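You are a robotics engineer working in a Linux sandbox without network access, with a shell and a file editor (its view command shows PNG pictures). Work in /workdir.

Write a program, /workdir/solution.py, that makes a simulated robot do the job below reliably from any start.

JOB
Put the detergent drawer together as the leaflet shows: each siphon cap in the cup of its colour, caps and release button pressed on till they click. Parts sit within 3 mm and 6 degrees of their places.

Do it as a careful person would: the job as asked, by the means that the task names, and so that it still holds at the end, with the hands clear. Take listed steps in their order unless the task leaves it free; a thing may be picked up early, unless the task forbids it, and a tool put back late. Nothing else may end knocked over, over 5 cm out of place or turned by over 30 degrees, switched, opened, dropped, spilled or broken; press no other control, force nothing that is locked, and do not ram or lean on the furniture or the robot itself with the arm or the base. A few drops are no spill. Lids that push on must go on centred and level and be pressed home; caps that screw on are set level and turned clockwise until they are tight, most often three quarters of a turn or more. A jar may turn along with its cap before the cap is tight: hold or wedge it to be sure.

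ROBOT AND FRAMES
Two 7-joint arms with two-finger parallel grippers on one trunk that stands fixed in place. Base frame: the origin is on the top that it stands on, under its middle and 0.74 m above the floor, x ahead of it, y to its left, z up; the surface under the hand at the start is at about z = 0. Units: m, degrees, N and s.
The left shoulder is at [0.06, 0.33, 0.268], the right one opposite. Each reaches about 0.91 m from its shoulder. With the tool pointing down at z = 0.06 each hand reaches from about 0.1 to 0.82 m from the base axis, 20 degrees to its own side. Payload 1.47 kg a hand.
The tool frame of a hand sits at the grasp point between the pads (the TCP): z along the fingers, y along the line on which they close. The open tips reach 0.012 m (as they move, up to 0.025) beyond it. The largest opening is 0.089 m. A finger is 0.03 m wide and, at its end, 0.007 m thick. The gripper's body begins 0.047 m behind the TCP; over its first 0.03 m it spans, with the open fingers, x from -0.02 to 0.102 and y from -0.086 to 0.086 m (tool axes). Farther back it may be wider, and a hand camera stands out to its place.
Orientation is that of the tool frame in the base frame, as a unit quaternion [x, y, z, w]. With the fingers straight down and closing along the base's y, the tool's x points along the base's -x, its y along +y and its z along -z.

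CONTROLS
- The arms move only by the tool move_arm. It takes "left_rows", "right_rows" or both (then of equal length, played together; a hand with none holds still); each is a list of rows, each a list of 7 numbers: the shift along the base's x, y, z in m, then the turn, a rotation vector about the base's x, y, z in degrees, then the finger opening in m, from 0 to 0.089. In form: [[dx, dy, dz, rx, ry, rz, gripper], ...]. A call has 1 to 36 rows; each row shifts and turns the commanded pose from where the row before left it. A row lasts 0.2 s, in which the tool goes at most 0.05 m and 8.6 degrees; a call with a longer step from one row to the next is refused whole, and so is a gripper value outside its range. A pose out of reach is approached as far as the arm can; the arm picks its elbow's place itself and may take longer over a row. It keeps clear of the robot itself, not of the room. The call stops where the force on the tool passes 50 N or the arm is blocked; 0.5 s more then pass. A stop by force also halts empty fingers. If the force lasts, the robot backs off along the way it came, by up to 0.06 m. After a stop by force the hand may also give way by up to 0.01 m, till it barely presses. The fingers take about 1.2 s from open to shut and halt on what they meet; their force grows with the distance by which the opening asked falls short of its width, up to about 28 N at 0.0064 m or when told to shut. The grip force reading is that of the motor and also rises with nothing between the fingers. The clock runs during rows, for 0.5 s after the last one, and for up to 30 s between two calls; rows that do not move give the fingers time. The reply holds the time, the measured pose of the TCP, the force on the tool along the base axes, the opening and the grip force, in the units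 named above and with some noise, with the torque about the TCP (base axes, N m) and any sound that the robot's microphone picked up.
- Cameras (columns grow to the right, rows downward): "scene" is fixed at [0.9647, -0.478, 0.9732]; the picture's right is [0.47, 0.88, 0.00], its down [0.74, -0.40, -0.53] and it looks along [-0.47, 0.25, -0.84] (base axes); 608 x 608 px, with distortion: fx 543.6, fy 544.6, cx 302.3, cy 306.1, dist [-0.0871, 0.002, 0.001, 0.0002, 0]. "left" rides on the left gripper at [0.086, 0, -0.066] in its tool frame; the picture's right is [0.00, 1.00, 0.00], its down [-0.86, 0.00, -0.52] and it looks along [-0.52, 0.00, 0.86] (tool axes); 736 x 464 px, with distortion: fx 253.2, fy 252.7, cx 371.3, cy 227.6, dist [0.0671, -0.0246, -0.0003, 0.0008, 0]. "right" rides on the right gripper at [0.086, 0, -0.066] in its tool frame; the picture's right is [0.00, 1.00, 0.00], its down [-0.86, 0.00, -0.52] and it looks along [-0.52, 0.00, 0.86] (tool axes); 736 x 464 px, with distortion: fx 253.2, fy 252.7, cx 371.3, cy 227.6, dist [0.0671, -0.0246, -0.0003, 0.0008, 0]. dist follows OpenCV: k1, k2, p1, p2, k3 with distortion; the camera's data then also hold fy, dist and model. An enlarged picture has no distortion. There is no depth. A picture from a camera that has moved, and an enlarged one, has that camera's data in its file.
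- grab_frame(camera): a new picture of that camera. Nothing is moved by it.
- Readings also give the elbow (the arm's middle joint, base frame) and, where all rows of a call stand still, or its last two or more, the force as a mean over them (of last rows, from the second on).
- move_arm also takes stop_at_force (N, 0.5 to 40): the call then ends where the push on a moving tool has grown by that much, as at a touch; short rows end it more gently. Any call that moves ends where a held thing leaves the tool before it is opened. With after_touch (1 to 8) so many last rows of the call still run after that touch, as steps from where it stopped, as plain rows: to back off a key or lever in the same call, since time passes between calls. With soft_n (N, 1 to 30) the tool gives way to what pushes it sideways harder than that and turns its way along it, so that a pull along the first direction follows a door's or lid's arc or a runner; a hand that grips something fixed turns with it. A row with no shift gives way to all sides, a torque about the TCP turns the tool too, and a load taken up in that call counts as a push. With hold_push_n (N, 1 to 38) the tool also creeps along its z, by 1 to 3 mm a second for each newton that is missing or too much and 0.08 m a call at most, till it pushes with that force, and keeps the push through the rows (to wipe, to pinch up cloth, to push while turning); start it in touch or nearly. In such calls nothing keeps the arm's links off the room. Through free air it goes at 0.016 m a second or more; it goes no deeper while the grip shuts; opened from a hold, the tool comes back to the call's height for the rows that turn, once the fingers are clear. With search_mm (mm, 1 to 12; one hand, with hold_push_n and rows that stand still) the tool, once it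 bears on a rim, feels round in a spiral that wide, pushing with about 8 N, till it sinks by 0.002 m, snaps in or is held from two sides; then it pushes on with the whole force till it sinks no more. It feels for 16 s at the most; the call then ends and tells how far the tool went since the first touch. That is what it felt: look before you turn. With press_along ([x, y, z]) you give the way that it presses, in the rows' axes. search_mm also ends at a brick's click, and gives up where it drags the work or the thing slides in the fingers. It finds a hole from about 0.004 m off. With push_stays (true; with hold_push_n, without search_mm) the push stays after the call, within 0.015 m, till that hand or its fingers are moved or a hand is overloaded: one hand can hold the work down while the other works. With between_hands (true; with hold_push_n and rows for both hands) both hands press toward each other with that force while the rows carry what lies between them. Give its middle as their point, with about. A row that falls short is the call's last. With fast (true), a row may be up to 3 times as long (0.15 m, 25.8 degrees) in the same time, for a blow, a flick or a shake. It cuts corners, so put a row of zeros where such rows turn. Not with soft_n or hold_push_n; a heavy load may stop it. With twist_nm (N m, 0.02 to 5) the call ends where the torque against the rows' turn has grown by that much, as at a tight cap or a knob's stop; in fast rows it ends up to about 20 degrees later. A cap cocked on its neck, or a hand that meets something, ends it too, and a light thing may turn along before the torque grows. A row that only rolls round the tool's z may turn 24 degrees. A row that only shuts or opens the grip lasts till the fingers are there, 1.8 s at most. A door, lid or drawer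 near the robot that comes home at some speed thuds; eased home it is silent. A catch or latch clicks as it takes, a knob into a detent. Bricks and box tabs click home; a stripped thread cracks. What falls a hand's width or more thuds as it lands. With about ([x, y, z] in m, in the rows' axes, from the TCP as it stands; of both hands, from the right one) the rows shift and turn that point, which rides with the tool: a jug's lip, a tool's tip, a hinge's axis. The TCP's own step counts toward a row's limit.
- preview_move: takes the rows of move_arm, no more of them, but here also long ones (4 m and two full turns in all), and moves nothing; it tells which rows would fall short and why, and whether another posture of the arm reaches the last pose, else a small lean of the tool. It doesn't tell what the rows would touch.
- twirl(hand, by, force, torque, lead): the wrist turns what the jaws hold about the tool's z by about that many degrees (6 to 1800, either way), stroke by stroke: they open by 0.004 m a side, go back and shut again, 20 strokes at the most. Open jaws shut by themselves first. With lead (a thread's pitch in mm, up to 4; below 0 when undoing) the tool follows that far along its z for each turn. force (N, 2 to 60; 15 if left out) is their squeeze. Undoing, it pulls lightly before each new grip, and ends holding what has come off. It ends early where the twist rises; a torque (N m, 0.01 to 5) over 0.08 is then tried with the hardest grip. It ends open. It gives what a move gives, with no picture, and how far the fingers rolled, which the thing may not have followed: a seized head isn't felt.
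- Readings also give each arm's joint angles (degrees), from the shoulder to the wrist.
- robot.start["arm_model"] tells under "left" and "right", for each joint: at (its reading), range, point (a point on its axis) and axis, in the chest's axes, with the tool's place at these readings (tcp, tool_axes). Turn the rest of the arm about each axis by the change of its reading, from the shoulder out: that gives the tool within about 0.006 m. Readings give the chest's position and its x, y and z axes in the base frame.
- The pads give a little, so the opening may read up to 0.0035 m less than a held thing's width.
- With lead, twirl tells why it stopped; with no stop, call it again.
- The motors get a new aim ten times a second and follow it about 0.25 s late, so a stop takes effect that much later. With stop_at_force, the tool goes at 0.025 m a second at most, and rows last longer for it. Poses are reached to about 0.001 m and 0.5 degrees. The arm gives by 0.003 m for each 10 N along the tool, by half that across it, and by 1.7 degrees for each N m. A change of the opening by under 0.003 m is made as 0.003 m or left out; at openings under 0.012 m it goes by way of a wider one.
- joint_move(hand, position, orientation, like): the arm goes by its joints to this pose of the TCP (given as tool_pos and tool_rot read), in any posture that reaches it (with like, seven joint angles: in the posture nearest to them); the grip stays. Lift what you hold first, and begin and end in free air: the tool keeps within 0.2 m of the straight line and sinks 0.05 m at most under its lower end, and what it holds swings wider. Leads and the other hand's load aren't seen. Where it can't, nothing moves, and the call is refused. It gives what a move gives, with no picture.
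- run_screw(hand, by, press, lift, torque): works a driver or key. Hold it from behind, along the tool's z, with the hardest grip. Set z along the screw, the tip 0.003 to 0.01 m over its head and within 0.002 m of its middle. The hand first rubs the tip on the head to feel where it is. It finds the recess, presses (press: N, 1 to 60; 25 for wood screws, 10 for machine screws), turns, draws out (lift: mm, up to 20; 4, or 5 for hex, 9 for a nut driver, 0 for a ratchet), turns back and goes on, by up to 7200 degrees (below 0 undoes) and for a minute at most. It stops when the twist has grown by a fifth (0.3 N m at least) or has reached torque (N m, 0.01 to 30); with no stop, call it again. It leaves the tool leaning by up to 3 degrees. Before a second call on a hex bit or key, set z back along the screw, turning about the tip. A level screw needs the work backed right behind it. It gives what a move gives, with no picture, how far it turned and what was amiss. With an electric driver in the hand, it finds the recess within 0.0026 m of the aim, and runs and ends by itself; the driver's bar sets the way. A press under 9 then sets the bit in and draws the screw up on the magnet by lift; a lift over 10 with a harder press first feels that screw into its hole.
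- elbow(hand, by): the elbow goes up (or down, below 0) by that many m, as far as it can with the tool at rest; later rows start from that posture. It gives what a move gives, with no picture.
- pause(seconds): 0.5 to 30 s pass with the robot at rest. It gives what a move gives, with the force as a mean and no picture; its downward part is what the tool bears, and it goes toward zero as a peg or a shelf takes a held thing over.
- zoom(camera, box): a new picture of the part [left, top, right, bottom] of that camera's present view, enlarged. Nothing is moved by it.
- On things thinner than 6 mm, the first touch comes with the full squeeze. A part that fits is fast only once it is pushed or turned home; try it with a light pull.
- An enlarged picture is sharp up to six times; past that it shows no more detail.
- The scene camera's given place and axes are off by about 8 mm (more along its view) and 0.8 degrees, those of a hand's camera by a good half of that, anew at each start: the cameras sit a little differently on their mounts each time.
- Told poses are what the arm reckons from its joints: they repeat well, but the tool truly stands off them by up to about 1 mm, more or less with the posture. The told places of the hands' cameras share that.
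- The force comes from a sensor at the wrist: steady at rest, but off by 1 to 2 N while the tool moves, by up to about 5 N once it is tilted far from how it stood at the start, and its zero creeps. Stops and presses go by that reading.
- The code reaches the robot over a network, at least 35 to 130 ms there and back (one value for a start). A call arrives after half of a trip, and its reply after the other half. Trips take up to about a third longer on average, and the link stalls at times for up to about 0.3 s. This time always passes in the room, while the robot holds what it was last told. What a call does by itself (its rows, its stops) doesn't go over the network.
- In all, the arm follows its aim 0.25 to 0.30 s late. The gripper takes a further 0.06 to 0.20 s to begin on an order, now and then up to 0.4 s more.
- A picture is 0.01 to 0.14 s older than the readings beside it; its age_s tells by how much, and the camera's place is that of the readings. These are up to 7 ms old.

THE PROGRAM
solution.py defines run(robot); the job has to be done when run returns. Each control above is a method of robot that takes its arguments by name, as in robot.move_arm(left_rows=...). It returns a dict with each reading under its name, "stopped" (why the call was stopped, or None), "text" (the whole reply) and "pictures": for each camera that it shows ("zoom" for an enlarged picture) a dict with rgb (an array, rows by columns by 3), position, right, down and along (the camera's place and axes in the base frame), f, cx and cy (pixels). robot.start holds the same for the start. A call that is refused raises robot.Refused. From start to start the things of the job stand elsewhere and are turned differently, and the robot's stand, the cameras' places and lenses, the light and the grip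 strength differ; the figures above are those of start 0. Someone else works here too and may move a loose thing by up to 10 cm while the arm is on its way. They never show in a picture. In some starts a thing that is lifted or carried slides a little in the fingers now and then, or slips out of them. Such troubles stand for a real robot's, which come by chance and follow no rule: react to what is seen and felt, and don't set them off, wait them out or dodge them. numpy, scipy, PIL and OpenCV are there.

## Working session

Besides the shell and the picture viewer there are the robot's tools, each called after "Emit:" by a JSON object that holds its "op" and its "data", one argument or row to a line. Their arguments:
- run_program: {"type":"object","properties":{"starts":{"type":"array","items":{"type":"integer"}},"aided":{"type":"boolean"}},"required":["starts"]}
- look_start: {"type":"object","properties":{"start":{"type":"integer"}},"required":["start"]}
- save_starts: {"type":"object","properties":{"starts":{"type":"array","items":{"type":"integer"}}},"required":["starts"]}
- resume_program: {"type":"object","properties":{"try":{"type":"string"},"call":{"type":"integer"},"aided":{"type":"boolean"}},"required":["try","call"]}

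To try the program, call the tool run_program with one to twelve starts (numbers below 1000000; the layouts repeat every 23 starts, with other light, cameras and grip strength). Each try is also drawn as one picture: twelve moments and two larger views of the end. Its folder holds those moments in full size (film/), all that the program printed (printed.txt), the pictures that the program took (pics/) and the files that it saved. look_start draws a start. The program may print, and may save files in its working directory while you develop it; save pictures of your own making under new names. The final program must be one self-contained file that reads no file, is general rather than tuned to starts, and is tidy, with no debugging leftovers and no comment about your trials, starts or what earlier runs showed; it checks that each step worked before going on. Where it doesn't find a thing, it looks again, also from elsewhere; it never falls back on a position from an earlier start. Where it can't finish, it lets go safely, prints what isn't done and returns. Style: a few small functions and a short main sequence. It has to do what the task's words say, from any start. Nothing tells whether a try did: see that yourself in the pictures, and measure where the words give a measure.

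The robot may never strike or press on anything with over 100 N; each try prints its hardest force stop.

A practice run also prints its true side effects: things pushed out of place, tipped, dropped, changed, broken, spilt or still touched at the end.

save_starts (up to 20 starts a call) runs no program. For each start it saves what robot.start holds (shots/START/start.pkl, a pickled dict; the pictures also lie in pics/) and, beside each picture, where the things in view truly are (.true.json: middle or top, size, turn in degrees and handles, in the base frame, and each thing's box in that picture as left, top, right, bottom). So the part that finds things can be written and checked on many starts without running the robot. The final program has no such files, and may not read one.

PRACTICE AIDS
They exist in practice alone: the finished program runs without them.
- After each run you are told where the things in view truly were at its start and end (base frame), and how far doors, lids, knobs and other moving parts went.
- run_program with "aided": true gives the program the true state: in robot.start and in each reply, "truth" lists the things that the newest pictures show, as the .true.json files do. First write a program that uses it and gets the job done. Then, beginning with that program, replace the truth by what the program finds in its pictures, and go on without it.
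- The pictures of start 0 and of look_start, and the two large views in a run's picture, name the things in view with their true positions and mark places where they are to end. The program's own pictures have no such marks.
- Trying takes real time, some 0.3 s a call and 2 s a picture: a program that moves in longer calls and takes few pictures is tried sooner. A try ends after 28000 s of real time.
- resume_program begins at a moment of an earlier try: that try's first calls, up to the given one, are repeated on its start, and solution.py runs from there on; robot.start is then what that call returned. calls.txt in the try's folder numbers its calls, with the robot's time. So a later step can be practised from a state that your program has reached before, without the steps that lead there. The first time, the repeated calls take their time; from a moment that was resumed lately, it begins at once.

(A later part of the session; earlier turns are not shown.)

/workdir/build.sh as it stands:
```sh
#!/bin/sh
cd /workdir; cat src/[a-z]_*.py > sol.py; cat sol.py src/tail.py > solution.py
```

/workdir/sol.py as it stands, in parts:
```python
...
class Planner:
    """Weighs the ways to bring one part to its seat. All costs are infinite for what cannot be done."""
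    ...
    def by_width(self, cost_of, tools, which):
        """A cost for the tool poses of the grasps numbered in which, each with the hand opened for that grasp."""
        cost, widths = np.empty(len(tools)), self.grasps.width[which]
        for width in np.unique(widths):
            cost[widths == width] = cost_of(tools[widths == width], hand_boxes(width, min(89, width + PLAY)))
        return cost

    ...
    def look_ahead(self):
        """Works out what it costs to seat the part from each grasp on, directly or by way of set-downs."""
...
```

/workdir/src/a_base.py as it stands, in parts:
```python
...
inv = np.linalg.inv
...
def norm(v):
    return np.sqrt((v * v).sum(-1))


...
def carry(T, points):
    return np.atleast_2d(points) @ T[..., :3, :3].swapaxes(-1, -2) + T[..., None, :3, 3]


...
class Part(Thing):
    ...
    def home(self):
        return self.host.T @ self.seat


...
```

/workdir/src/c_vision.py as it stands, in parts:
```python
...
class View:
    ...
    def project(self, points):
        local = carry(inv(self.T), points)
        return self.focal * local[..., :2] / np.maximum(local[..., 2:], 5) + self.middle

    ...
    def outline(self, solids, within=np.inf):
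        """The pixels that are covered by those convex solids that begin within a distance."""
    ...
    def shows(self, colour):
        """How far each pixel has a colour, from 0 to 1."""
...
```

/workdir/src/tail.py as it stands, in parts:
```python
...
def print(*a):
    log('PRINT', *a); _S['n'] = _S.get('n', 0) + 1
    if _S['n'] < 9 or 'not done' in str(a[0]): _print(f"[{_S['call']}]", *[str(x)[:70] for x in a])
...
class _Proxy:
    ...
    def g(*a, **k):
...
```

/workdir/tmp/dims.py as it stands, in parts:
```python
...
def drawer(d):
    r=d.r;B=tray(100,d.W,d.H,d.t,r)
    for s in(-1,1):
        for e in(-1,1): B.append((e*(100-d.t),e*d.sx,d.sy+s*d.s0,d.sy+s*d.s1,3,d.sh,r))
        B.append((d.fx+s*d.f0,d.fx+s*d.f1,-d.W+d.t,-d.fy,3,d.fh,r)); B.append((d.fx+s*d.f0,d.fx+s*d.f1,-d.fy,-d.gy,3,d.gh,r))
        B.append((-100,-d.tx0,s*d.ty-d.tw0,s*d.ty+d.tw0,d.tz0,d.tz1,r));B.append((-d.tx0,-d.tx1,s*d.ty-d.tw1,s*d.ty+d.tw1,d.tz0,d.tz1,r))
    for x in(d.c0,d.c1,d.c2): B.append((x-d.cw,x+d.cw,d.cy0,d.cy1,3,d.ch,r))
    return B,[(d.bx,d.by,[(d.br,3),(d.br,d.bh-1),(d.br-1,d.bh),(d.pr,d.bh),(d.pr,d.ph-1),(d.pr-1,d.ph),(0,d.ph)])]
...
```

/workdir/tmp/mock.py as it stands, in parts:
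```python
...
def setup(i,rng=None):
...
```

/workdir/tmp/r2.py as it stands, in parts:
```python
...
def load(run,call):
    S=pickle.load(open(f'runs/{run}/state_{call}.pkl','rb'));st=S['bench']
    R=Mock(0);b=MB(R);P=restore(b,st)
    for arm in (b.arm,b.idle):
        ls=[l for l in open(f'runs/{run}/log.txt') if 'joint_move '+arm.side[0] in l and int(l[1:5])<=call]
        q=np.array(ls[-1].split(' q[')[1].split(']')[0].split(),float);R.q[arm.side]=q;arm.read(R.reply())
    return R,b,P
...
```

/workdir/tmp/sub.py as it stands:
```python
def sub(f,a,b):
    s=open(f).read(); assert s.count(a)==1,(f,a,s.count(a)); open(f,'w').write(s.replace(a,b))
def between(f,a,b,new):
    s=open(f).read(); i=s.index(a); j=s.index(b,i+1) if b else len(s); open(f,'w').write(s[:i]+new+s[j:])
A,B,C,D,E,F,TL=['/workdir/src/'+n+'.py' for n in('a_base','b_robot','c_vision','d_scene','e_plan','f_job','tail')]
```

```bash
cd /workdir && grep -H "PRINT" runs/02[5-7]*/log.txt | sed 's/runs\///; s/\/log.txt//' | cut -c1-130 | grep -v "not where it was" | head -90; cat tmp/r2.py tmp/r3.py; cat tmp/lg
```

```text
025_start10:[  84   134  386] PRINT flap: it has slipped out of the fingers
025_start10:[  96   172  481] PRINT flap: no way there
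025_start10:[ 112   207  562] PRINT flap: no way to take it
025_start10:[ 112   207  565] PRINT flap: no way to take it
025_start10:[ 112   207  568] PRINT flap: no way to take it
025_start10:[ 112   207  570] PRINT flap: no way to take it
025_start10:[ 112   207  574] PRINT flap: no way to take it
025_start10:[ 112   207  577] PRINT flap: no way to take it
025_start10:[ 112   207  581] PRINT flap: no way to take it
025_start10:[ 112   207  584] PRINT flap: no way to take it
025_start10:[ 112   207  587] PRINT flap: no way to take it
025_start10:[ 112   207  590] PRINT flap: no way to take it
025_start10:[ 112   207  593] PRINT flap: no way to take it
025_start10:[ 112   207  597] PRINT flap: no way to take it
025_start10:[ 112   207  600] PRINT flap: no way to take it
025_start10:[ 112   207  603] PRINT flap: no way to take it
025_start10:[ 112   207  603] PRINT the flap could not be fitted; not done: flap, blue cup, green cup, blue cap, green cap, cover,
025_start3:[  58    97  272] PRINT divider: it has slipped out of the fingers
025_start3:[ 171   278  813] PRINT green cup: it has slipped out of the fingers
025_start3:[ 244   416 1190] PRINT blue cap: it has slipped out of the fingers
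025_start3:[ 272   487 1370] PRINT blue cap: no way to take it
025_start3:[ 275   495 1391] PRINT blue cap: no way there
025_start3:[ 275   495 1397] PRINT blue cap: no way to take it
025_start3:[ 275   495 1404] PRINT blue cap: no way to take it
025_start3:[ 275   495 1410] PRINT blue cap: no way to take it
025_start3:[ 275   495 1417] PRINT blue cap: no way to take it
025_start3:[ 275   495 1424] PRINT blue cap: no way to take it
025_start3:[ 275   495 1429] PRINT blue cap: no way to take it
025_start3:[ 275   495 1435] PRINT blue cap: no way to take it
025_start3:[ 275   495 1441] PRINT blue cap: no way to take it
025_start3:[ 275   495 1447] PRINT blue cap: no way to take it
025_start3:[ 275   495 1453] PRINT blue cap: no way to take it
025_start3:[ 275   495 1458] PRINT blue cap: no way to take it
025_start3:[ 275   495 1464] PRINT blue cap: no way to take it
025_start3:[ 275   495 1464] PRINT the blue cap could not be fitted; not done: blue cap, green cap, cover, button, front
025_start4:[ 155   257  732] PRINT green cup: it has slipped out of the fingers
025_start4:[ 195   333  940] PRINT green cup: the hand met something on its way down
025_start4:[ 214   381 1055] PRINT green cup: the hand met something on its way down
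025_start4:[ 231   420 1147] PRINT green cup: the hand met something on its way down
025_start4:[ 250   470 1267] PRINT green cup: the hand met something on its way down
025_start4:[ 267   509 1365] PRINT green cup: the hand met something on its way down
025_start4:[ 287   565 1504] PRINT green cup: the hand met something on its way down
025_start4:[ 304   607 1601] PRINT green cup: the hand met something on its way down
025_start4:[ 324   657 1722] PRINT green cup: the hand met something on its way down
025_start4:[ 341   694 1812] PRINT green cup: the hand met something on its way down
025_start4:[ 361   745 1916] PRINT green cup: the hand met something on its way down
025_start4:[ 378   783 1993] PRINT green cup: the hand met something on its way down
025_start4:[ 399   830 2093] PRINT green cup: the hand met something on its way down
025_start4:[ 417   874 2192] PRINT green cup: the hand met something on its way down
025_start4:[ 434   910 2280] PRINT green cup: the hand met something on its way down
025_start4:[ 437   914 2290] PRINT the green cup could not be fitted; not done: green cup, blue cap, green cap, cover, button, fro
025_start8:[  53    83  241] PRINT divider: it has slipped out of the fingers
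025_start8:[ 106   169  508] PRINT flap: it has slipped out of the fingers
025_start8:[ 192   293  925] PRINT blue cup: it has slipped out of the fingers
025_start8:[ 297   462 1406] PRINT blue cap: it has slipped out of the fingers
025_start8:[ 351   563 1672] PRINT green cap: it has slipped out of the fingers
025_start8:[ 378   626 1837] PRINT cover: it has slipped out of the fingers
025_start8:[ 423   710 2039] PRINT button: it has slipped out of the fingers
025_start8:[ 449   761 2158] PRINT front: it has slipped out of the fingers
025_start8:[ 468   801 2263] PRINT front: it has slipped out of the fingers
025_start8:[ 485   840 2366] PRINT front: it has slipped out of the fingers
025_start8:[ 637  1050 2930] PRINT front: no way there
026_start11:[ 182   279  812] PRINT blue cap: no way there
026_start11:[ 308   464 1370] PRINT button: no way there
026_start11:[ 314   471 1390] PRINT button: no way there
026_start11:[ 320   488 1434] PRINT button: no view of that place
026_start11:[ 325   499 1462] PRINT button: no view of that place
026_start11:[ 330   509 1488] PRINT button: no view of that place
026_start11:[ 335   519 1513] PRINT button: no view of that place
026_start11:[ 340   530 1544] PRINT button: no view of that place
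026_start11:[ 344   540 1570] PRINT button: no view of that place
026_start11:[ 348   549 1593] PRINT button: no view of that place
026_start11:[ 352   559 1619] PRINT button: no view of that place
026_start2:[  14    17   49] PRINT no way there; not done: divider, flap, blue cup, green cup, blue cap, green cap, cover, button,
026_start21:[  57    94  244] PRINT divider: no way there
026_start21:[ 142   214  653] PRINT green cup: it has slipped out of the fingers
026_start21:[ 200   321  980] PRINT green cup: it has slipped out of the fingers
026_start21:[ 351   595 1821] PRINT green cap: it has slipped out of the fingers
026_start21:[ 374   652 1986] PRINT green cap: it has slipped out of the fingers
026_start5:[ 109   163  520] PRINT flap: no place to put the flap down
026_start8:[ 131   185  559] PRINT green cup: it has slipped out of the fingers
026_start8:[ 379   604 1880] PRINT front: it has slipped out of the fingers
026_start8:[ 467   747 2267] PRINT front: it has slipped out of the fingers
026_start8:[ 483   788 2367] PRINT front: it has slipped out of the fingers
026_start9:[ 179   284  872] PRINT blue cap: it has slipped out of the fingers
027_start122:[ 291   462 1368] PRINT green cap: it has slipped out of the fingers
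027_start122:[ 341   554 1618] PRINT cover: it has slipped out of the fingers
027_start122:[ 368   642 1848] PRINT cover: no way to take it
027_start122:[ 370   645 1855] PRINT cover: no way to take it
027_start122:[ 372   649 1862] PRINT cover: no way to take it
from mock import *
from r1 import restore
import re
def load(run,call):
    S=pickle.load(open(f'runs/{run}/state_{call}.pkl','rb'));st=S['bench']
    R=Mock(0);b=MB(R);P=restore(b,st)
    for arm in (b.arm,b.idle):
        ls=[l for l in open(f'runs/{run}/log.txt') if 'joint_move '+arm.side[0] in l and int(l[1:5])<=call]
        q=np.array(ls[-1].split(' q[')[1].split(']')[0].split(),float);R.q[arm.side]=q;arm.read(R.reply())
    return R,b,P
if __name__=='__main__':
    R,b,P=load('027_start132',274);part=P['cover'];pl=Planner(b,part);pl.look_ahead()
    print('finite direct',np.isfinite(pl.direct).sum(),'stands',pl.stand_cost)
    g=pl.grasps;steep=-g.tool[:,2,2]>.99
    tools,which=pl.pairs(part.home(),np.where(steep,0,np.inf));c=pl.by_width(lambda *a:pl.release_heights(*a)[1],tools,which)
    print(np.unique(np.c_[g.width[which],np.isfinite(c)],axis=0,return_counts=True))
    seen=set()
    for k in np.flatnonzero(np.isfinite(c)):
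        key=(g.width[which[k]],*tools[k,:3,0].round(1))
        if key not in seen:
            seen.add(key);why(b.arm,tools[k],hand_boxes(g.width[which[k]],g.width[which[k]]+8),135-tools[k,2,3])
    print(len(seen))
from r2 import *
R,b,P=load('027_start132',274)
print(P['cover'].T.round(2))
for part in b.parts:
    b.drawer.riders=[];pl=Planner(b,part)
    for o in b.parts:
        o.known=b.parts.index(o)<b.parts.index(part)
        if o.known:o.T=o.home()
    pl.look_ahead();print(part.name,[(s[2,:3].round(2).tolist(),round(float(c),1)) for s,c in zip(part.stands,pl.stand_cost)])
#!/bin/sh
# usage: lg RUN [from [to]]
f=/workdir/runs/$1/log.txt; [ -f $f ] || f=$(ls -d /workdir/runs/$1*|head -1)/log.txt
grep -v " zoom \|rivals" $f | awk -v a=${2:-0} -v b=${3:-99999} '{n=substr($0,2,4)+0; if(n>=a&&n<=b)print}' | sed 's/  */ /g; s/\[ /[/g; s/ \]/]/g; s/ r\[-*0\. -*0\. -*0\.\]//; s/stop_at_force/saf/; s/move_arm/mv/; s/the force on the tool changed/force/;s/; the commanded pose is now the measured one//' | cut -c1-${W:-200}
```

```bash
cd /workdir && grep -H "slipped" runs/027*/log.txt | sed 's/runs\///; s/\/log.txt//' | cut -c1-80; for r in runs/026* runs/027*; do awk -v r=$r '/slipped/{print r, prev2; print "   ", prev1} {if ($0 ~ / move_arm| joint_move/){prev2=prev1; prev1=substr($0,1,150)}}' $r/log.txt; done | grep "^   " | sed 's/  */ /g' | cut -c1-150; time python3 tmp/r3.py; cat tmp/mock.py | head -70; cat tmp/p1.py
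```

```text
027_start122:[ 291   462 1368] PRINT green cap: it has slipped out of the finger
027_start122:[ 341   554 1618] PRINT cover: it has slipped out of the fingers
027_start125:[ 570   946 2911] PRINT front: it has slipped out of the fingers
027_start132:[ 160   257  768] PRINT blue cap: it has slipped out of the fingers
027_start133:[  95   151  444] PRINT flap: it has slipped out of the fingers
027_start134:[ 163   244  767] PRINT green cup: it has slipped out of the finger
027_start134:[ 278   455 1351] PRINT green cap: it has slipped out of the finger
 [ 142 214 653] joint_move r dq1.9 q[ 20 -22 -32 150 127 -32 -22] -> p [ 347. -520.2 166. ] F [ 0.1 0.8 -0.3] w0.0 g22.7 heard: thud / stopped (
 [ 200 321 980] move_arm r n7 d[ 0. 0. 91.1] r[0. 0. 0.] o0.0 -> p [ 375.4 -615.7 125.7] F [-0.4 0.9 -0.5] w0.0 g21.9 stopped in row 7 (right
 [ 351 595 1821] joint_move r dq24.2 q[-39 1 -4 129 -15 38 50] LIKE[-49. -4. 7. 133. -39. 23. 56.] -> p [ 407.8 -686.5 175.7] F [1. 1.3 
 [ 374 652 1986] move_arm r n6 d[ -0.1 -0.4 -85.7] r[-0. 0.4 0.1] o0.0 -> p [ 424.6 -632.7 59.4] F [-0.2 1.2 -1.2] w0.0 g22.6 stopped in row
 [ 131 185 559] move_arm r n7 d[ 0. 0. 89.1] r[0. 0. 0.] o0.0 -> p [ 488.7 -684.9 108.6] F [ 0.3 -0.1 0.3] w0.0 g22.9 stopped in row 6 (right
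 [ 379 604 1880] move_arm r n10 d[ 0. 0. 126.1] r[0. 0. 0.] o0.0 -> p [ 155.9 -159.9 187.6] F [-0.3 0.2 -0.2] w0.0 g14.7 heard: thud / stopp
 [ 467 747 2267] move_arm r n7 d[ 0. 0. 90.6] r[0. 0. 0.] o0.0 -> p [169.7 90.3 158.6] F [ 0.2 -0.1 -0.3] w0.0 g21.0 stopped in row 7 (right ha
 [ 483 788 2367] move_arm r n9 d[ 0. 0. 120.4] r[0. 0. 0.] o0.0 -> p [238.7 75.6 103.1] F [0.2 0.3 0.2] w0.0 g22.6 stopped in row 5 (right ha
 [ 179 284 872] move_arm r n8 d[ 0. 0. 111.5] r[0. 0. 0.] o0.0 -> p [ 488.1 -443.2 142.5] F [ 1.2 -1.3 0.1] w0.0 g18.6 stopped in row 8 (ri
 [ 291 462 1368] move_arm l n7 d[ 0. 0. 90.2] r[0. 0. 0.] o0.0 -> p [376. 225.4 132.4] F [-0.1 -0.2 -0.1] w0.0 g20.6 stopped in row 7 (left han
 [ 341 554 1618] joint_move l dq9.4 q[-37 -6 21 135 -38 17 -21] -> p [576.9 480.1 249. ] F [-0.4 0.1 0.3] w0.0 g22.6 stopped (left hand): the h
 [ 570 946 2911] move_arm r n7 d[ 0. 0. 88.9] r[0. 0. 0.] o0.0 -> p [248.9 78. 137.7] F [-0.2 -0.3 0.3] w0.0 g21.1 stopped in row 6 (right ha
 [ 160 257 768] move_arm r n6 d[ 0.1 -0.2 -85.7] r[-0.5 -0.1 0.2] o0.0 -> p [ 495.5 -364.3 50.8] F [-0.8 -1.9 -0.4] w0.0 g17.4 stopped in row
 [ 95 151 444] joint_move r dq4.6 q[ 2 -32 1 158 -1 54 144] -> p [ 347. -317.9 158.3] F [0.1 0.1 0. ] w0.0 g22.6 stopped (right hand): the 
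 [ 163 244 767] move_arm l n7 d[ 0. 0. 90.7] r[0. 0. 0.] o0.0 -> p [448.2 442.9 114.7] F [-0.1 0. 0. ] w0.0 g19.1 stopped in row 7 (left han
 [ 278 455 1351] joint_move l dq3.7 q[-16 -12 -6 150 -1 42 -50] -> p [391. 454.9 116.7] F [-0.1 -0.3 0.1] w0.0 g17.7 
[[  0.76  -0.63   0.15 188.38]
 [ -0.62  -0.77  -0.12  -9.12]
 [  0.19   0.    -0.98  17.57]
 [  0.     0.     0.     1.  ]]
divider [([0.0, 1.0, 0.0], inf)]
flap [([-0.0, -1.0, 0.0], inf)]
blue cup [([0.0, 0.0, 1.0], 2.4), ([1.0, 0.0, 0.0], 11.2), ([0.0, 1.0, 0.0], 11.0), ([-0.0, -1.0, 0.0], 11.0), ([-1.0, 0.0, 0.0], 11.2), ([-0.0, 0.0, -1.0], 19.6)]
green cup [([0.0, 0.0, 1.0], 3.2), ([1.0, 0.0, 0.0], 11.8), ([0.0, 1.0, 0.0], 11.6), ([-0.0, -1.0, 0.0], 11.6), ([-1.0, 0.0, 0.0], 11.8), ([-0.0, 0.0, -1.0], 20.2)]
blue cap [([0.0, 0.0, 1.0], 2.9), ([1.0, 0.0, 0.0], 11.3), ([-0.0, 0.0, -1.0], 22.7)]
green cap [([0.0, 0.0, 1.0], 2.6), ([1.0, 0.0, 0.0], 11.0), ([-0.0, 0.0, -1.0], 22.5)]
cover [([0.0, 0.0, 1.0], 1.9), ([0.0, 0.85, -0.52], inf), ([-0.0, -0.85, -0.52], inf), ([0.19, 0.0, -0.98], inf)]
button [([0.0, 0.0, 1.0], 3.1), ([1.0, 0.0, 0.0], 13.4), ([-0.0, 0.0, -1.0], 25.7)]
front [([0.0, 0.0, 1.0], 3.9), ([0.99, 0.0, 0.16], 15.6), ([-1.0, 0.0, 0.0], 19.2), ([-0.0, 0.0, -1.0], inf)]
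from common import *
sol.time=type('t',(),{'sleep':staticmethod(lambda s:None)})
class Mock:
    class Refused(Exception): pass
    def __init__(s,i):
        s.start=pickle.load(open(f'shots/{i}/start.pkl','rb'));s.sk={h:Skeleton(h) for h in('left','right')}
        s.q={h:np.array(s.start[h+'_joint angles']) for h in s.sk};s.w={h:89 for h in s.sk};s.clock=0;s.hold=0;s.jm=0
    def reply(s):
        r={'stopped':None,'text':''}
        for h in s.sk:
            T=s.sk[h].frames(s.q[h])[0,8]
            r[h+'_tool_pos']=T[:3,3]/1000;r[h+'_tool_rot']=Rotation.from_matrix(T[:3,:3]).as_quat();r[h+'_joint angles']=s.q[h];r[h+'_gripper_width']=s.w[h]/1000
        return r
    def move_arm(s,**k):
        for h in s.sk:
            if h+'_rows' not in k: continue
            T=s.sk[h].frames(s.q[h])[0,8]
            assert 1<=len(k[h+'_rows'])<=36
            for r in k[h+'_rows']:
                r=np.array(r);assert norm(r[:3])<=.05 and (norm(r[3:6])<=8.6 or norm(r[:5])==0 and abs(r[5])<24),r
                T=moved(T,1000*r[:3],r[3:6],T[:3,3]);q,ok=s.sk[h].solve(T[None],s.q[h][None],6);s.q[h]=q[0]
                if not ok[0]: print('   !! row short',h,T[:3,3],q[0])
                s.w[h]=max(r[6]*1000,s.hold)
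            n=len(k[h+'_rows'])
        s.clock+=.2*n+.6
        return s.reply()
    def preview_move(s,**k): return {'text':''}
    def joint_move(s,hand,position,orientation,like):
        s.clock+=1+abs(np.array(like)-s.q[hand]).max()/52;s.q[hand]=np.array(like);s.jm+=1;return s.reply()
def lean(T): return round(float(np.degrees(np.arccos(np.clip(-T[2,2],-1,1)))))
class MB(Bench):
    def view(s,*a,**k): s.robot.clock+=.3;return None
    def look(s,t): return True
    def track(s,*a): return True
TABLES=pickle.load(open('tmp/tables.pkl','rb'))
def setup(i,rng=None):
    R=Mock(i);b=MB(R);P={t.name:t for t in b.things};tr=truth(i,P)
    for n,t in P.items():
        if n in tr: t.seen_at(tr[n])
    b.leaflet=tr['leaflet'];b.table=TABLES.get(i%23) or (pose(b.leaflet[:3,3],np.round(difference(np.eye(4),b.leaflet)[1]/45)*45),as_boxes([(-720,720,-530,310,0,0)]));b.fence()
    divider, flap = b.parts[:2]
    b.block.seen_at(flap.T @ pose([0, 22 * np.sign(carry(inv(flap.T), divider.centre())[0, 1]), -8]))
    for a in (b.arm,b.idle): a.move(raised(a.T,450-a.T[2,3]))
    spots=np.array([[*t.centre(),1] for t in b.parts if t.colour!='white'])
    if spots[:,1].sum()<0: b.arm,b.idle=b.idle,b.arm
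    b.park(spots)
    return R,b,P
def why(arm,T,boxes,rise):
    print('tool',T[:3,3],'x',T[:3,0],'z',T[:3,2],'r',norm(T[:2,3]-arm.base[:2]).round())
    q,ok=arm.postures(raised(T,rise)[None],arm.q)
    for k in range(len(q)):
        qq=q[k:k+1];out=f' {int(ok[k])} {qq[0].round()}'
        for sh in(1,.5,0):
            qq,o=arm.solve(raised(T,rise*sh)[None],qq,4);arm.clearance(qq,boxes);out+=f' | {int(o[0])} sl{np.minimum(qq-JOINT_LOW,JOINT_HIGH-qq).min():.0f} {arm.gaps[:,0].clip(max=99).astype(int)}'
        print(out)
from mock import *
for i in eval(sys.argv[1]):
    try: R,b,P=setup(i)
    except Setback as e: print("== FAIL setup",i,e);continue
    arm=b.arm;print('== layout',i,arm.side,'drawer',b.drawer.T[:2,3],'idle',b.idle.T[:3,3],b.idle.q)
    for part in b.parts:
        t0=time.process_time();c0=R.clock;j0=R.jm;log=[]
        try:
            pl=Planner(b,part)
            for k in range(5):
                try: number,tool=approach(b,pl)
                except OutOfReach:
                    try:
                        b.change_arms();h=b.arm;number,tool=approach(b,pl);w=pl.grasps.width[number]
                        h.open_to(w+PLAY);h.move(tool);R.hold=w;h.open_to(0);h.load,h.grip=part,inv(pl.grasps.tool[number]);h.rise();set_down(b,pl,number);R.hold=0;part.T=raised(part.T,2)
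                        log.append(f'FETCH lean{lean(tool)} to {part.centre()[:2].round()}')
                    finally: b.arm.load=None;b.change_arms()
                    continue
                w=pl.grasps.width[number]
                arm.open_to(w+PLAY);arm.move(tool);R.hold=w;arm.open_to(0);arm.load,arm.grip=part,inv(pl.grasps.tool[number]);arm.rise()
                log.append(f'pick w{w:.0f} lean{lean(tool)} c{pl.grasps.cost[number]:.1f} on{pl.onward[number]:.1f}')
                seating=pl.best_seating() if pl.direct[number]<pl.onward[number]+.5 else None
                if seating:
                    insert(b,part,*seating);log.append(f'seat h{seating[1]} lean{lean(arm.T)}');R.hold=0;part.T=part.twin(part.home(),part.T)
                    pr=pl.best_press();log.append(f'press {carry(inv(part.T),pr[0][:3,3])[0].round()}' if pr else 'FAIL press')
                    break
                set_down(b,pl,number);R.hold=0;part.T=raised(part.T,2);log.append(f'down lean{lean(arm.T)} {part.centre()[:2].round()}')
        except Setback as e:
            log.append('FAIL '+str(e));arm.load=None;R.hold=0;part.T=part.home()
        print(f'  {part.name:10s} cpu{time.process_time()-t0:5.1f} t{R.clock-c0:4.0f} jm{R.jm-j0}',' | '.join(log))
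real	0m15.981s
user	0m12.594s
sys	0m3.438s
```

```bash
cd /workdir && cat > tmp/e.py <<'E'
from sub import *
between(C,"    def outline(self, solids","    def shows(",'''    def outline(self, solids, within=np.inf):
        """The pixels that are covered by those convex solids that begin within a distance."""
        mask = np.zeros(self.size[::-1], 'u1')
        for points in solids:
            depths = carry(inv(self.T), points)[:, 2:] - 15
            ahead = depths[:, 0] > 0
            if ahead.any() and depths.min() < within - 15:
                shares = (depths[ahead] / (depths[ahead] - depths[~ahead].T))[..., None]
                cuts = points[ahead, None] * (1 - shares) + points[~ahead] * shares
                cv2.fillConvexPoly(mask, cv2.convexHull(self.project(np.vstack([points[ahead], *cuts])).astype('i4')), 1)
        return mask > 0

''')
E
python3 tmp/e.py && ./build.sh && cat > tmp/r4.py <<'E'
from mock import *
for i in eval(sys.argv[1]):
    try: R,b,P=setup(i)
    except Exception as e: print("== FAIL setup",i,e);continue
    out=f'{i:2d} {b.arm.side[0]} drawer {b.drawer.T[:2,3].round()} r{norm(b.drawer.T[:2,3]-b.arm.base[:2]):.0f} yaw{np.degrees(np.arctan2(b.drawer.T[1,0],b.drawer.T[0,0])):.0f}'
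    for part in b.parts:
        if part.name in eval(sys.argv[2]):
            pl=Planner(b,part);pl.look_ahead();out+=f' {part.name} {pl.stand_cost.round(1)}'
        part.T=part.home()
    print(out,flush=True)
E
ls shots; python3 tmp/r4.py "[0,1,2,3,4,5,6,7,8,9,10,11,12,36,14,15,16,17,18,19,20,21,22]" "['divider','flap','front']"
```

```text
0
1
10
11
12
14
15
16
17
18
19
2
20
21
22
23
24
25
29
3
33
36
4
43
46
5
59
6
7
8
9
 0 r drawer [ 371. -257.] r319 yaw-160 divider [inf] flap [inf] front [ 3.7 15.4 19.   inf]
   !! row short right [456.32  79.9  449.38] [  45.2    41.84    4.12   17.48   -3.2   120.47 -133.24]
 1 l drawer [330. 356.] r271 yaw135 divider [inf] flap [inf] front [ 3.8 15.5 19.1  inf]
 2 r drawer [ 335. -175.] r316 yaw-54 divider [inf] flap [inf] front [ 4.  15.7 19.3  inf]
 3 l drawer [285. 339.] r225 yaw-102 divider [inf] flap [inf] front [ 3.9 15.6 19.2  inf]
 4 r drawer [ 272. -501.] r273 yaw-11 divider [inf] flap [inf] front [ 4.8 16.5 20.1  inf]
 5 r drawer [ 321. -377.] r265 yaw-121 divider [inf] flap [inf] front [ 3.8 15.5 19.1  inf]
 6 l drawer [254. 232.] r218 yaw-1 divider [inf] flap [inf] front [12.6 24.3 27.9  inf]
 7 l drawer [277. 412.] r232 yaw22 divider [inf] flap [inf] front [12.9 24.6 28.2  inf]
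 8 r drawer [ 227. -477.] r222 yaw-53 divider [inf] flap [inf] front [12.5 24.2 27.8  inf]
 9 r drawer [ 335. -296.] r277 yaw-43 divider [inf] flap [inf] front [ 4.3 16.  19.6  inf]
10 r drawer [ 358. -359.] r300 yaw138 divider [inf] flap [inf] front [ 3.6 15.3 18.9  inf]
11 r drawer [ 330. -240.] r284 yaw43 divider [inf] flap [inf] front [ 4.8 16.5 20.1  inf]
   !! row short left [456.38 -78.39 450.22] [  44.53   41.24    6.74   18.39   -5.19  120.1  -132.92]
12 r drawer [ 480. -257.] r426 yaw-122 divider [inf] flap [inf] front [ 3.8 15.4 19.1  inf]
   !! row short left [455.25 -83.22 449.42] [  45.57   43.21    4.64   15.13   -3.75  121.51 -132.89]
36 r drawer [ 380. -268.] r326 yaw-124 divider [inf] flap [inf] front [ 4.  15.7 19.3  inf]
14 r drawer [ 293. -292.] r236 yaw104 divider [inf] flap [inf] front [ 3.9 15.6 19.2  inf]
15 l drawer [299. 233.] r257 yaw-167 divider [inf] flap [inf] front [ 3.6 15.3 19.   inf]
16 l drawer [382. 338.] r322 yaw-44 divider [inf] flap [inf] front [ 4.3 16.  19.6  inf]
17 r drawer [ 274. -455.] r248 yaw-106 divider [inf] flap [inf] front [ 4.2 15.9 19.5  inf]
18 r drawer [ 276. -305.] r217 yaw39 divider [inf] flap [inf] front [12.1 23.8 27.4  inf]
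19 l drawer [395. 216.] r354 yaw56 divider [inf] flap [inf] front [ 4.  15.7 19.4  inf]
   !! row short left [454.11 -88.41 449.91] [  46.22   44.59    4.54   12.79   -3.89  122.34 -132.56]
20 r drawer [ 270. -432.] r234 yaw121 divider [inf] flap [inf] front [ 3.7 15.4 19.   inf]
21 r drawer [ 254. -412.] r210 yaw115 divider [inf] flap [inf] front [ 3.8 15.5 19.1  inf]
22 l drawer [365. 302.] r306 yaw-40 divider [inf] flap [inf] front [ 4.5 16.2 19.8  inf]
```

```bash
cd /workdir && cat > tmp/r5.py <<'E'
from mock import *
R,b,P=setup(0)
for name in ('divider','flap'):
    part=P[name];pl=Planner(b,part);pl.look_ahead();g=pl.grasps;every=np.arange(len(g.cost))
    print(name,len(g.cost),part.stands[0].round(2))
    for tw in part.twins:
        ease=pl.by_width(pl.lean_cost,part.stands[0]@tw@g.tool,every)
        ok=np.isfinite(ease)
        key=np.c_[g.width,g.tool[:,:3,2].round(2),g.tool[:,:3,0].round(2)]
        for k in np.unique(key[ok],axis=0):
            m=ok&(key==k).all(1);print(k.round(2).tolist(),m.sum(),'cost',g.cost[m].min().round(1),'direct',pl.direct[m].min().round(1), 'direct any',pl.direct[(key==k).all(1)].min().round(1))
        print()
    part.T=part.home()
E
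python3 tmp/r5.py
```

```text
divider 2988 [[ 1.  0.  0.  0.]
 [ 0.  0. -1.  0.]
 [ 0.  1.  0.  2.]
 [ 0.  0.  0.  1.]]
[32.0, 0.0, -1.0, 0.0, 0.0, -0.0, -1.0] 1 cost 12.7 direct inf direct any inf
[32.0, 0.0, -1.0, -0.0, 0.0, -0.0, 1.0] 1 cost 12.7 direct inf direct any inf
[56.0, -0.26, -0.97, 0.0, -0.97, 0.26, 0.0] 1 cost 16.3 direct inf direct any inf
[56.0, -0.26, -0.97, 0.0, 0.97, -0.26, 0.0] 1 cost 16.3 direct inf direct any inf
[56.0, 0.0, -1.0, 0.0, -1.0, 0.0, 0.0] 5 cost 14.3 direct inf direct any inf
[56.0, 0.0, -1.0, 0.0, 1.0, 0.0, 0.0] 5 cost 14.3 direct inf direct any inf
[56.0, 0.26, -0.97, 0.0, -0.97, -0.26, 0.0] 1 cost 16.3 direct inf direct any inf
[56.0, 0.26, -0.97, 0.0, 0.97, 0.26, -0.0] 1 cost 16.3 direct inf direct any inf

[32.0, -0.0, 1.0, 0.0, -0.0, 0.0, -1.0] 1 cost 12.7 direct inf direct any inf
[32.0, -0.0, 1.0, -0.0, -0.0, 0.0, 1.0] 1 cost 12.7 direct inf direct any inf
[56.0, -0.26, 0.97, -0.0, -0.97, -0.26, 0.0] 1 cost 16.3 direct inf direct any inf
[56.0, -0.26, 0.97, -0.0, 0.97, 0.26, -0.0] 1 cost 16.3 direct inf direct any inf
[56.0, 0.0, 1.0, -0.0, -1.0, 0.0, -0.0] 5 cost 14.3 direct inf direct any inf
[56.0, -0.0, 1.0, -0.0, 1.0, 0.0, -0.0] 5 cost 14.3 direct inf direct any inf
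[56.0, 0.26, 0.97, -0.0, -0.97, 0.26, -0.0] 1 cost 16.3 direct inf direct any inf
[56.0, 0.26, 0.97, -0.0, 0.97, -0.26, -0.0] 1 cost 16.3 direct inf direct any inf

flap 5478 [[ 1. -0.  0.  0.]
 [ 0.  0.  1.  0.]
 [-0. -1.  0.  2.]
 [ 0.  0.  0.  1.]]
[24.0, -0.0, 1.0, 0.0, -0.0, 0.0, -1.0] 1 cost 12.5 direct inf direct any inf
[24.0, -0.0, 1.0, -0.0, -0.0, 0.0, 1.0] 1 cost 12.5 direct inf direct any inf
[54.0, -0.26, 0.97, -0.0, -0.97, -0.26, 0.0] 1 cost 10.6 direct inf direct any inf
[54.0, -0.26, 0.97, -0.0, 0.97, 0.26, -0.0] 1 cost 10.6 direct inf direct any inf
[54.0, -0.0, 0.97, -0.26, 0.0, -0.26, -0.97] 2 cost 7.8 direct inf direct any inf
[54.0, -0.0, 0.97, -0.26, -0.0, 0.26, 0.97] 2 cost 7.8 direct inf direct any inf
[54.0, -0.0, 0.97, 0.26, 0.0, -0.26, 0.97] 2 cost 7.8 direct inf direct any inf
[54.0, -0.0, 0.97, 0.26, -0.0, 0.26, -0.97] 2 cost 7.8 direct inf direct any inf
[54.0, 0.0, 1.0, -0.0, -1.0, 0.0, -0.0] 5 cost 14.5 direct inf direct any inf
[54.0, -0.0, 1.0, 0.0, -0.0, 0.0, -1.0] 5 cost 13.3 direct inf direct any inf
[54.0, -0.0, 1.0, -0.0, -0.0, 0.0, 1.0] 5 cost 13.3 direct inf direct any inf
[54.0, -0.0, 1.0, -0.0, 1.0, 0.0, -0.0] 5 cost 14.5 direct inf direct any inf
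[54.0, 0.26, 0.97, -0.0, -0.97, 0.26, -0.0] 1 cost 10.6 direct inf direct any inf
[54.0, 0.26, 0.97, -0.0, 0.97, -0.26, -0.0] 1 cost 10.6 direct inf direct any inf

[24.0, 0.0, -1.0, 0.0, 0.0, -0.0, -1.0] 1 cost 12.5 direct inf direct any inf
[24.0, 0.0, -1.0, -0.0, 0.0, -0.0, 1.0] 1 cost 12.5 direct inf direct any inf
[54.0, -0.26, -0.97, 0.0, -0.97, 0.26, 0.0] 1 cost 10.6 direct inf direct any inf
[54.0, -0.26, -0.97, 0.0, 0.97, -0.26, 0.0] 1 cost 10.6 direct inf direct any inf
[54.0, 0.0, -1.0, 0.0, -1.0, 0.0, 0.0] 5 cost 14.5 direct inf direct any inf
[54.0, 0.0, -1.0, 0.0, 0.0, -0.0, -1.0] 5 cost 13.3 direct inf direct any inf
[54.0, 0.0, -1.0, -0.0, 0.0, -0.0, 1.0] 5 cost 13.3 direct inf direct any inf
[54.0, 0.0, -1.0, 0.0, 1.0, 0.0, 0.0] 5 cost 14.5 direct inf direct any inf
[54.0, 0.0, -0.97, -0.26, 0.0, -0.26, 0.97] 2 cost 7.8 direct inf direct any inf
[54.0, 0.0, -0.97, -0.26, -0.0, 0.26, -0.97] 2 cost 7.8 direct inf direct any inf
[54.0, 0.0, -0.97, 0.26, 0.0, -0.26, -0.97] 2 cost 7.8 direct inf direct any inf
[54.0, 0.0, -0.97, 0.26, -0.0, 0.26, 0.97] 2 cost 7.8 direct inf direct any inf
[54.0, 0.26, -0.97, 0.0, -0.97, -0.26, 0.0] 1 cost 10.6 direct inf direct any inf
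[54.0, 0.26, -0.97, 0.0, 0.97, 0.26, -0.0] 1 cost 10.6 direct inf direct any inf
```

```bash
cd /workdir && W=190 tmp/lg 027_start134 278 420 | grep -v "joint_move\|FACE\| mv " | head -60; ls runs/027_start134 runs/027_start134/film; cat tmp/show.py
```

```text
[278 455 1351] PRINT green cap: it has slipped out of the fingers
[278 455 1351] RECOVER
[280 458 1359] RUMMAGE green cap [400.5 449.8 18.]
[286 468 1408] UNEARTH [101, 102, 103] cpu14 green cap q0.82 e45 c[403.5 294.6 55.1] yaw56.0 z[0.82, -0.57, -0.07] ERR[-242.5 -249.4 47.1] yaw-66.0 tilt90
[286 468 1408] PICK_UP
[286 468 1408] APPROACH
[288 490 1454] LOOK green cap
[288 490 1454] IDENTIFY ['green cap'] [403.5 294.6 55.1]
[289 490 1456] fit green cap q0.37 e-36 c[402. 292.1 55.] yaw56.5 z[0.82, -0.56, -0.07] d[-1.6 -2.5 -0.1] r[0. 0. 0.6] ERR[-244. -251.9 47.] yaw-66.0 tilt90
[289 490 1456] fit green cap q0.45 e-15 c[405.9 282.1 55.2] yaw56.6 z[0.82, -0.56, -0.07] d[2.4 -12.5 0.] r[0. 0. 0.6] ERR[-240.1 -261.9 47.2] yaw-66.0 tilt90
[289 490 1456] PRINT green cap: the green cap is not where it was
[289 490 1456] RECOVER
[289 490 1456] RUMMAGE green cap [403.5 294.6 18.]
[295 504 1486] fit drawer q0.83 e1507 c[393.1 215.6 22.8] yaw56.0 z[0.01, -0.0, 1.0] d[-0.4 0.5 0.2] r[0.1 -0. 0.2] ERR[-0.9 1.6 -0.2] yaw56.0 tilt0
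[295 504 1487] fit drawer q0.83 e1521 c[393.1 215.6 22.8] yaw56.0 z[0.01, -0.0, 1.0] d[-0.4 0.5 0.2] r[0.1 -0. 0.2] ERR[-0.9 1.6 -0.2] yaw56.0 tilt0
[295 504 1502] UNEARTH [105, 106, 107] cpu14 green cap q0.57 e34 c[368.4 262.5 10.3] yaw146.8 z[0.55, 0.83, -0.01] ERR[-277.6 -281.5 2.3] yaw-66.0 tilt90
[295 504 1502] PICK_UP
[295 504 1502] APPROACH
[295 504 1507] FETCH
[295 504 1507] PARK
[298 529 1550] CALIBRATE
[300 532 1557] fit drawer q0.85 e2122 c[395.7 219.1 20.4] yaw56.1 z[0.01, -0.02, 1.0] d[2.5 3.5 -2.4] r[1. 0.5 0.1] ERR[1.7 5.1 -2.6] yaw56.0 tilt0
[302 539 1572] fit drawer q0.88 e2038 c[391.6 217.8 20.5] yaw56.1 z[0.02, 0.01, 1.0] d[-1.6 2.1 -2.3] r[-0.5 0.7 0.2] ERR[-2.4 3.8 -2.5] yaw56.0 tilt0
[304 542 1579] fit drawer q0.91 e2484 c[392.3 213.3 20.9] yaw56.1 z[-0.01, 0.02, 1.0] d[-0.8 -2.3 -1.9] r[-1.3 -0.8 0.1] ERR[-1.7 -0.7 -2.1] yaw56.0 tilt0
[306 546 1588] fit drawer q0.79 e1535 c[396.7 214.7 21.1] yaw56.2 z[-0.02, -0.0, 1.0] d[3.6 -0.9 -1.7] r[0.1 -1.3 0.2] ERR[2.7 0.7 -1.9] yaw56.0 tilt0
[306 546 1588] mount [1.4, -1.87, -3.09] [-0.39, -0.85, -0.52] [396. 219.1 -0.]
[306 546 1588] PICK_UP
[306 546 1588] APPROACH
[306 546 1589] RECOVER
[306 546 1589] PARK
[309 557 1612] PRINT green cap: no way to take it
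[309 557 1612] RECOVER
[309 557 1612] PICK_UP
[309 557 1612] APPROACH
[309 557 1617] FETCH
[309 557 1617] PARK
[310 564 1631] PICK_UP
[310 564 1631] APPROACH
[310 564 1632] RECOVER
[310 564 1632] PARK
[310 564 1632] PRINT green cap: no way to take it
[310 564 1632] RECOVER
[310 564 1632] PICK_UP
[310 564 1632] APPROACH
[310 564 1638] FETCH
[310 564 1638] PARK
[310 564 1639] PICK_UP
[310 564 1639] APPROACH
[310 564 1639] RECOVER
[310 564 1639] PARK
[310 564 1640] PRINT green cap: no way to take it
[310 564 1640] RECOVER
[310 564 1640] PICK_UP
[310 564 1640] APPROACH
[310 564 1644] FETCH
[310 564 1644] PARK
[310 564 1645] PICK_UP
[310 564 1645] APPROACH
[310 564 1646] RECOVER
[310 564 1646] PARK
runs/027_start134:
calls.txt
film
film.png
fits.pkl
log.txt
pics
printed.txt
solution.py
state_114.pkl
state_137.pkl
state_195.pkl
state_249.pkl
state_44.pkl
state_88.pkl

runs/027_start134/film:
00_0s.png
01_30s.png
02_64s.png
03_88s.png
04_111s.png
05_141s.png
06_177s.png
07_224s.png
08_289s.png
09_360s.png
10_455s.png
11_564s.png
# show.py RUN pic[,pic...] : fits of these pictures, drawn over them
from common import *
def load(run):
    d=sorted(glob.glob(f'runs/{run}*'))[0];return d,pickle.load(open(d+'/fits.pkl','rb'))
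def get_view(d,F,n):
    v=F['views'][n];files=sorted(glob.glob(d+'/pics/*_zoom.png'));rgb=cv2.imread(files[n-1])[...,::-1]
    T=v['told'];view=View(dict(position=T[:3,3]/1000,right=T[:3,0],down=T[:3,1],along=T[:3,2],f=v['f'],cx=v['mid'][0],cy=v['mid'][1],rgb=rgb),inv(T)@v['T'],v['cast'])
    view.clear=np.unpackbits(v['clear'])[:rgb.shape[0]*rgb.shape[1]].reshape(rgb.shape[:2])>0;view.raw=rgb;view.truth=v['truth'];return view
def context(f,P):
    for n,T in f['others'].items(): P[n].T=T
    t=P[f['name']];t.T=f['own'];t.riders=[P[r] for r in f['riders']];return t,[P[n] for n in f['others']]
if __name__=='__main__':
    d,F=load(sys.argv[1]);P=allparts();ims=[]
    for n in map(int,sys.argv[2].split(',')):
        if n not in F['views']: ims.append(cv2.imread(sorted(glob.glob(d+'/pics/*_zoom.png'))[n-1])[...,::-1]);continue
        v=get_view(d,F,n);im=np.ascontiguousarray(v.raw.copy());best={}
        if len(sys.argv)>3: im[~v.clear]=im[~v.clear]//2+np.array([40,0,40],'u1')
        for f in F['fits']:
            if f['pic']==n and f['name'] in P and (f['name'] not in best or f['out'][2]>best[f['name']]['out'][2]): best[f['name']]=f
        for k,(name,f) in enumerate(best.items()):
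            t,o=context(f,P);overlay(v,t,f['out'][0],im,[(255,0,255),(255,255,0),(0,255,255)][k%3],o);cv2.putText(im,f"{n} {name} {f['out'][1]:.2f}",(5,20+20*k),0,.6,(255,255,0),2)
        ims.append(im)
    ims=[cv2.resize(np.ascontiguousarray(i),(736,464)) for i in ims]+[np.zeros((464,736,3),'u1')]*(len(ims)%2 if len(ims)>1 else 0)
    cv2.imwrite('tmp/v.png',(np.vstack([np.hstack(ims[k:k+2]) for k in range(0,len(ims),2)]))[...,::-1])
```

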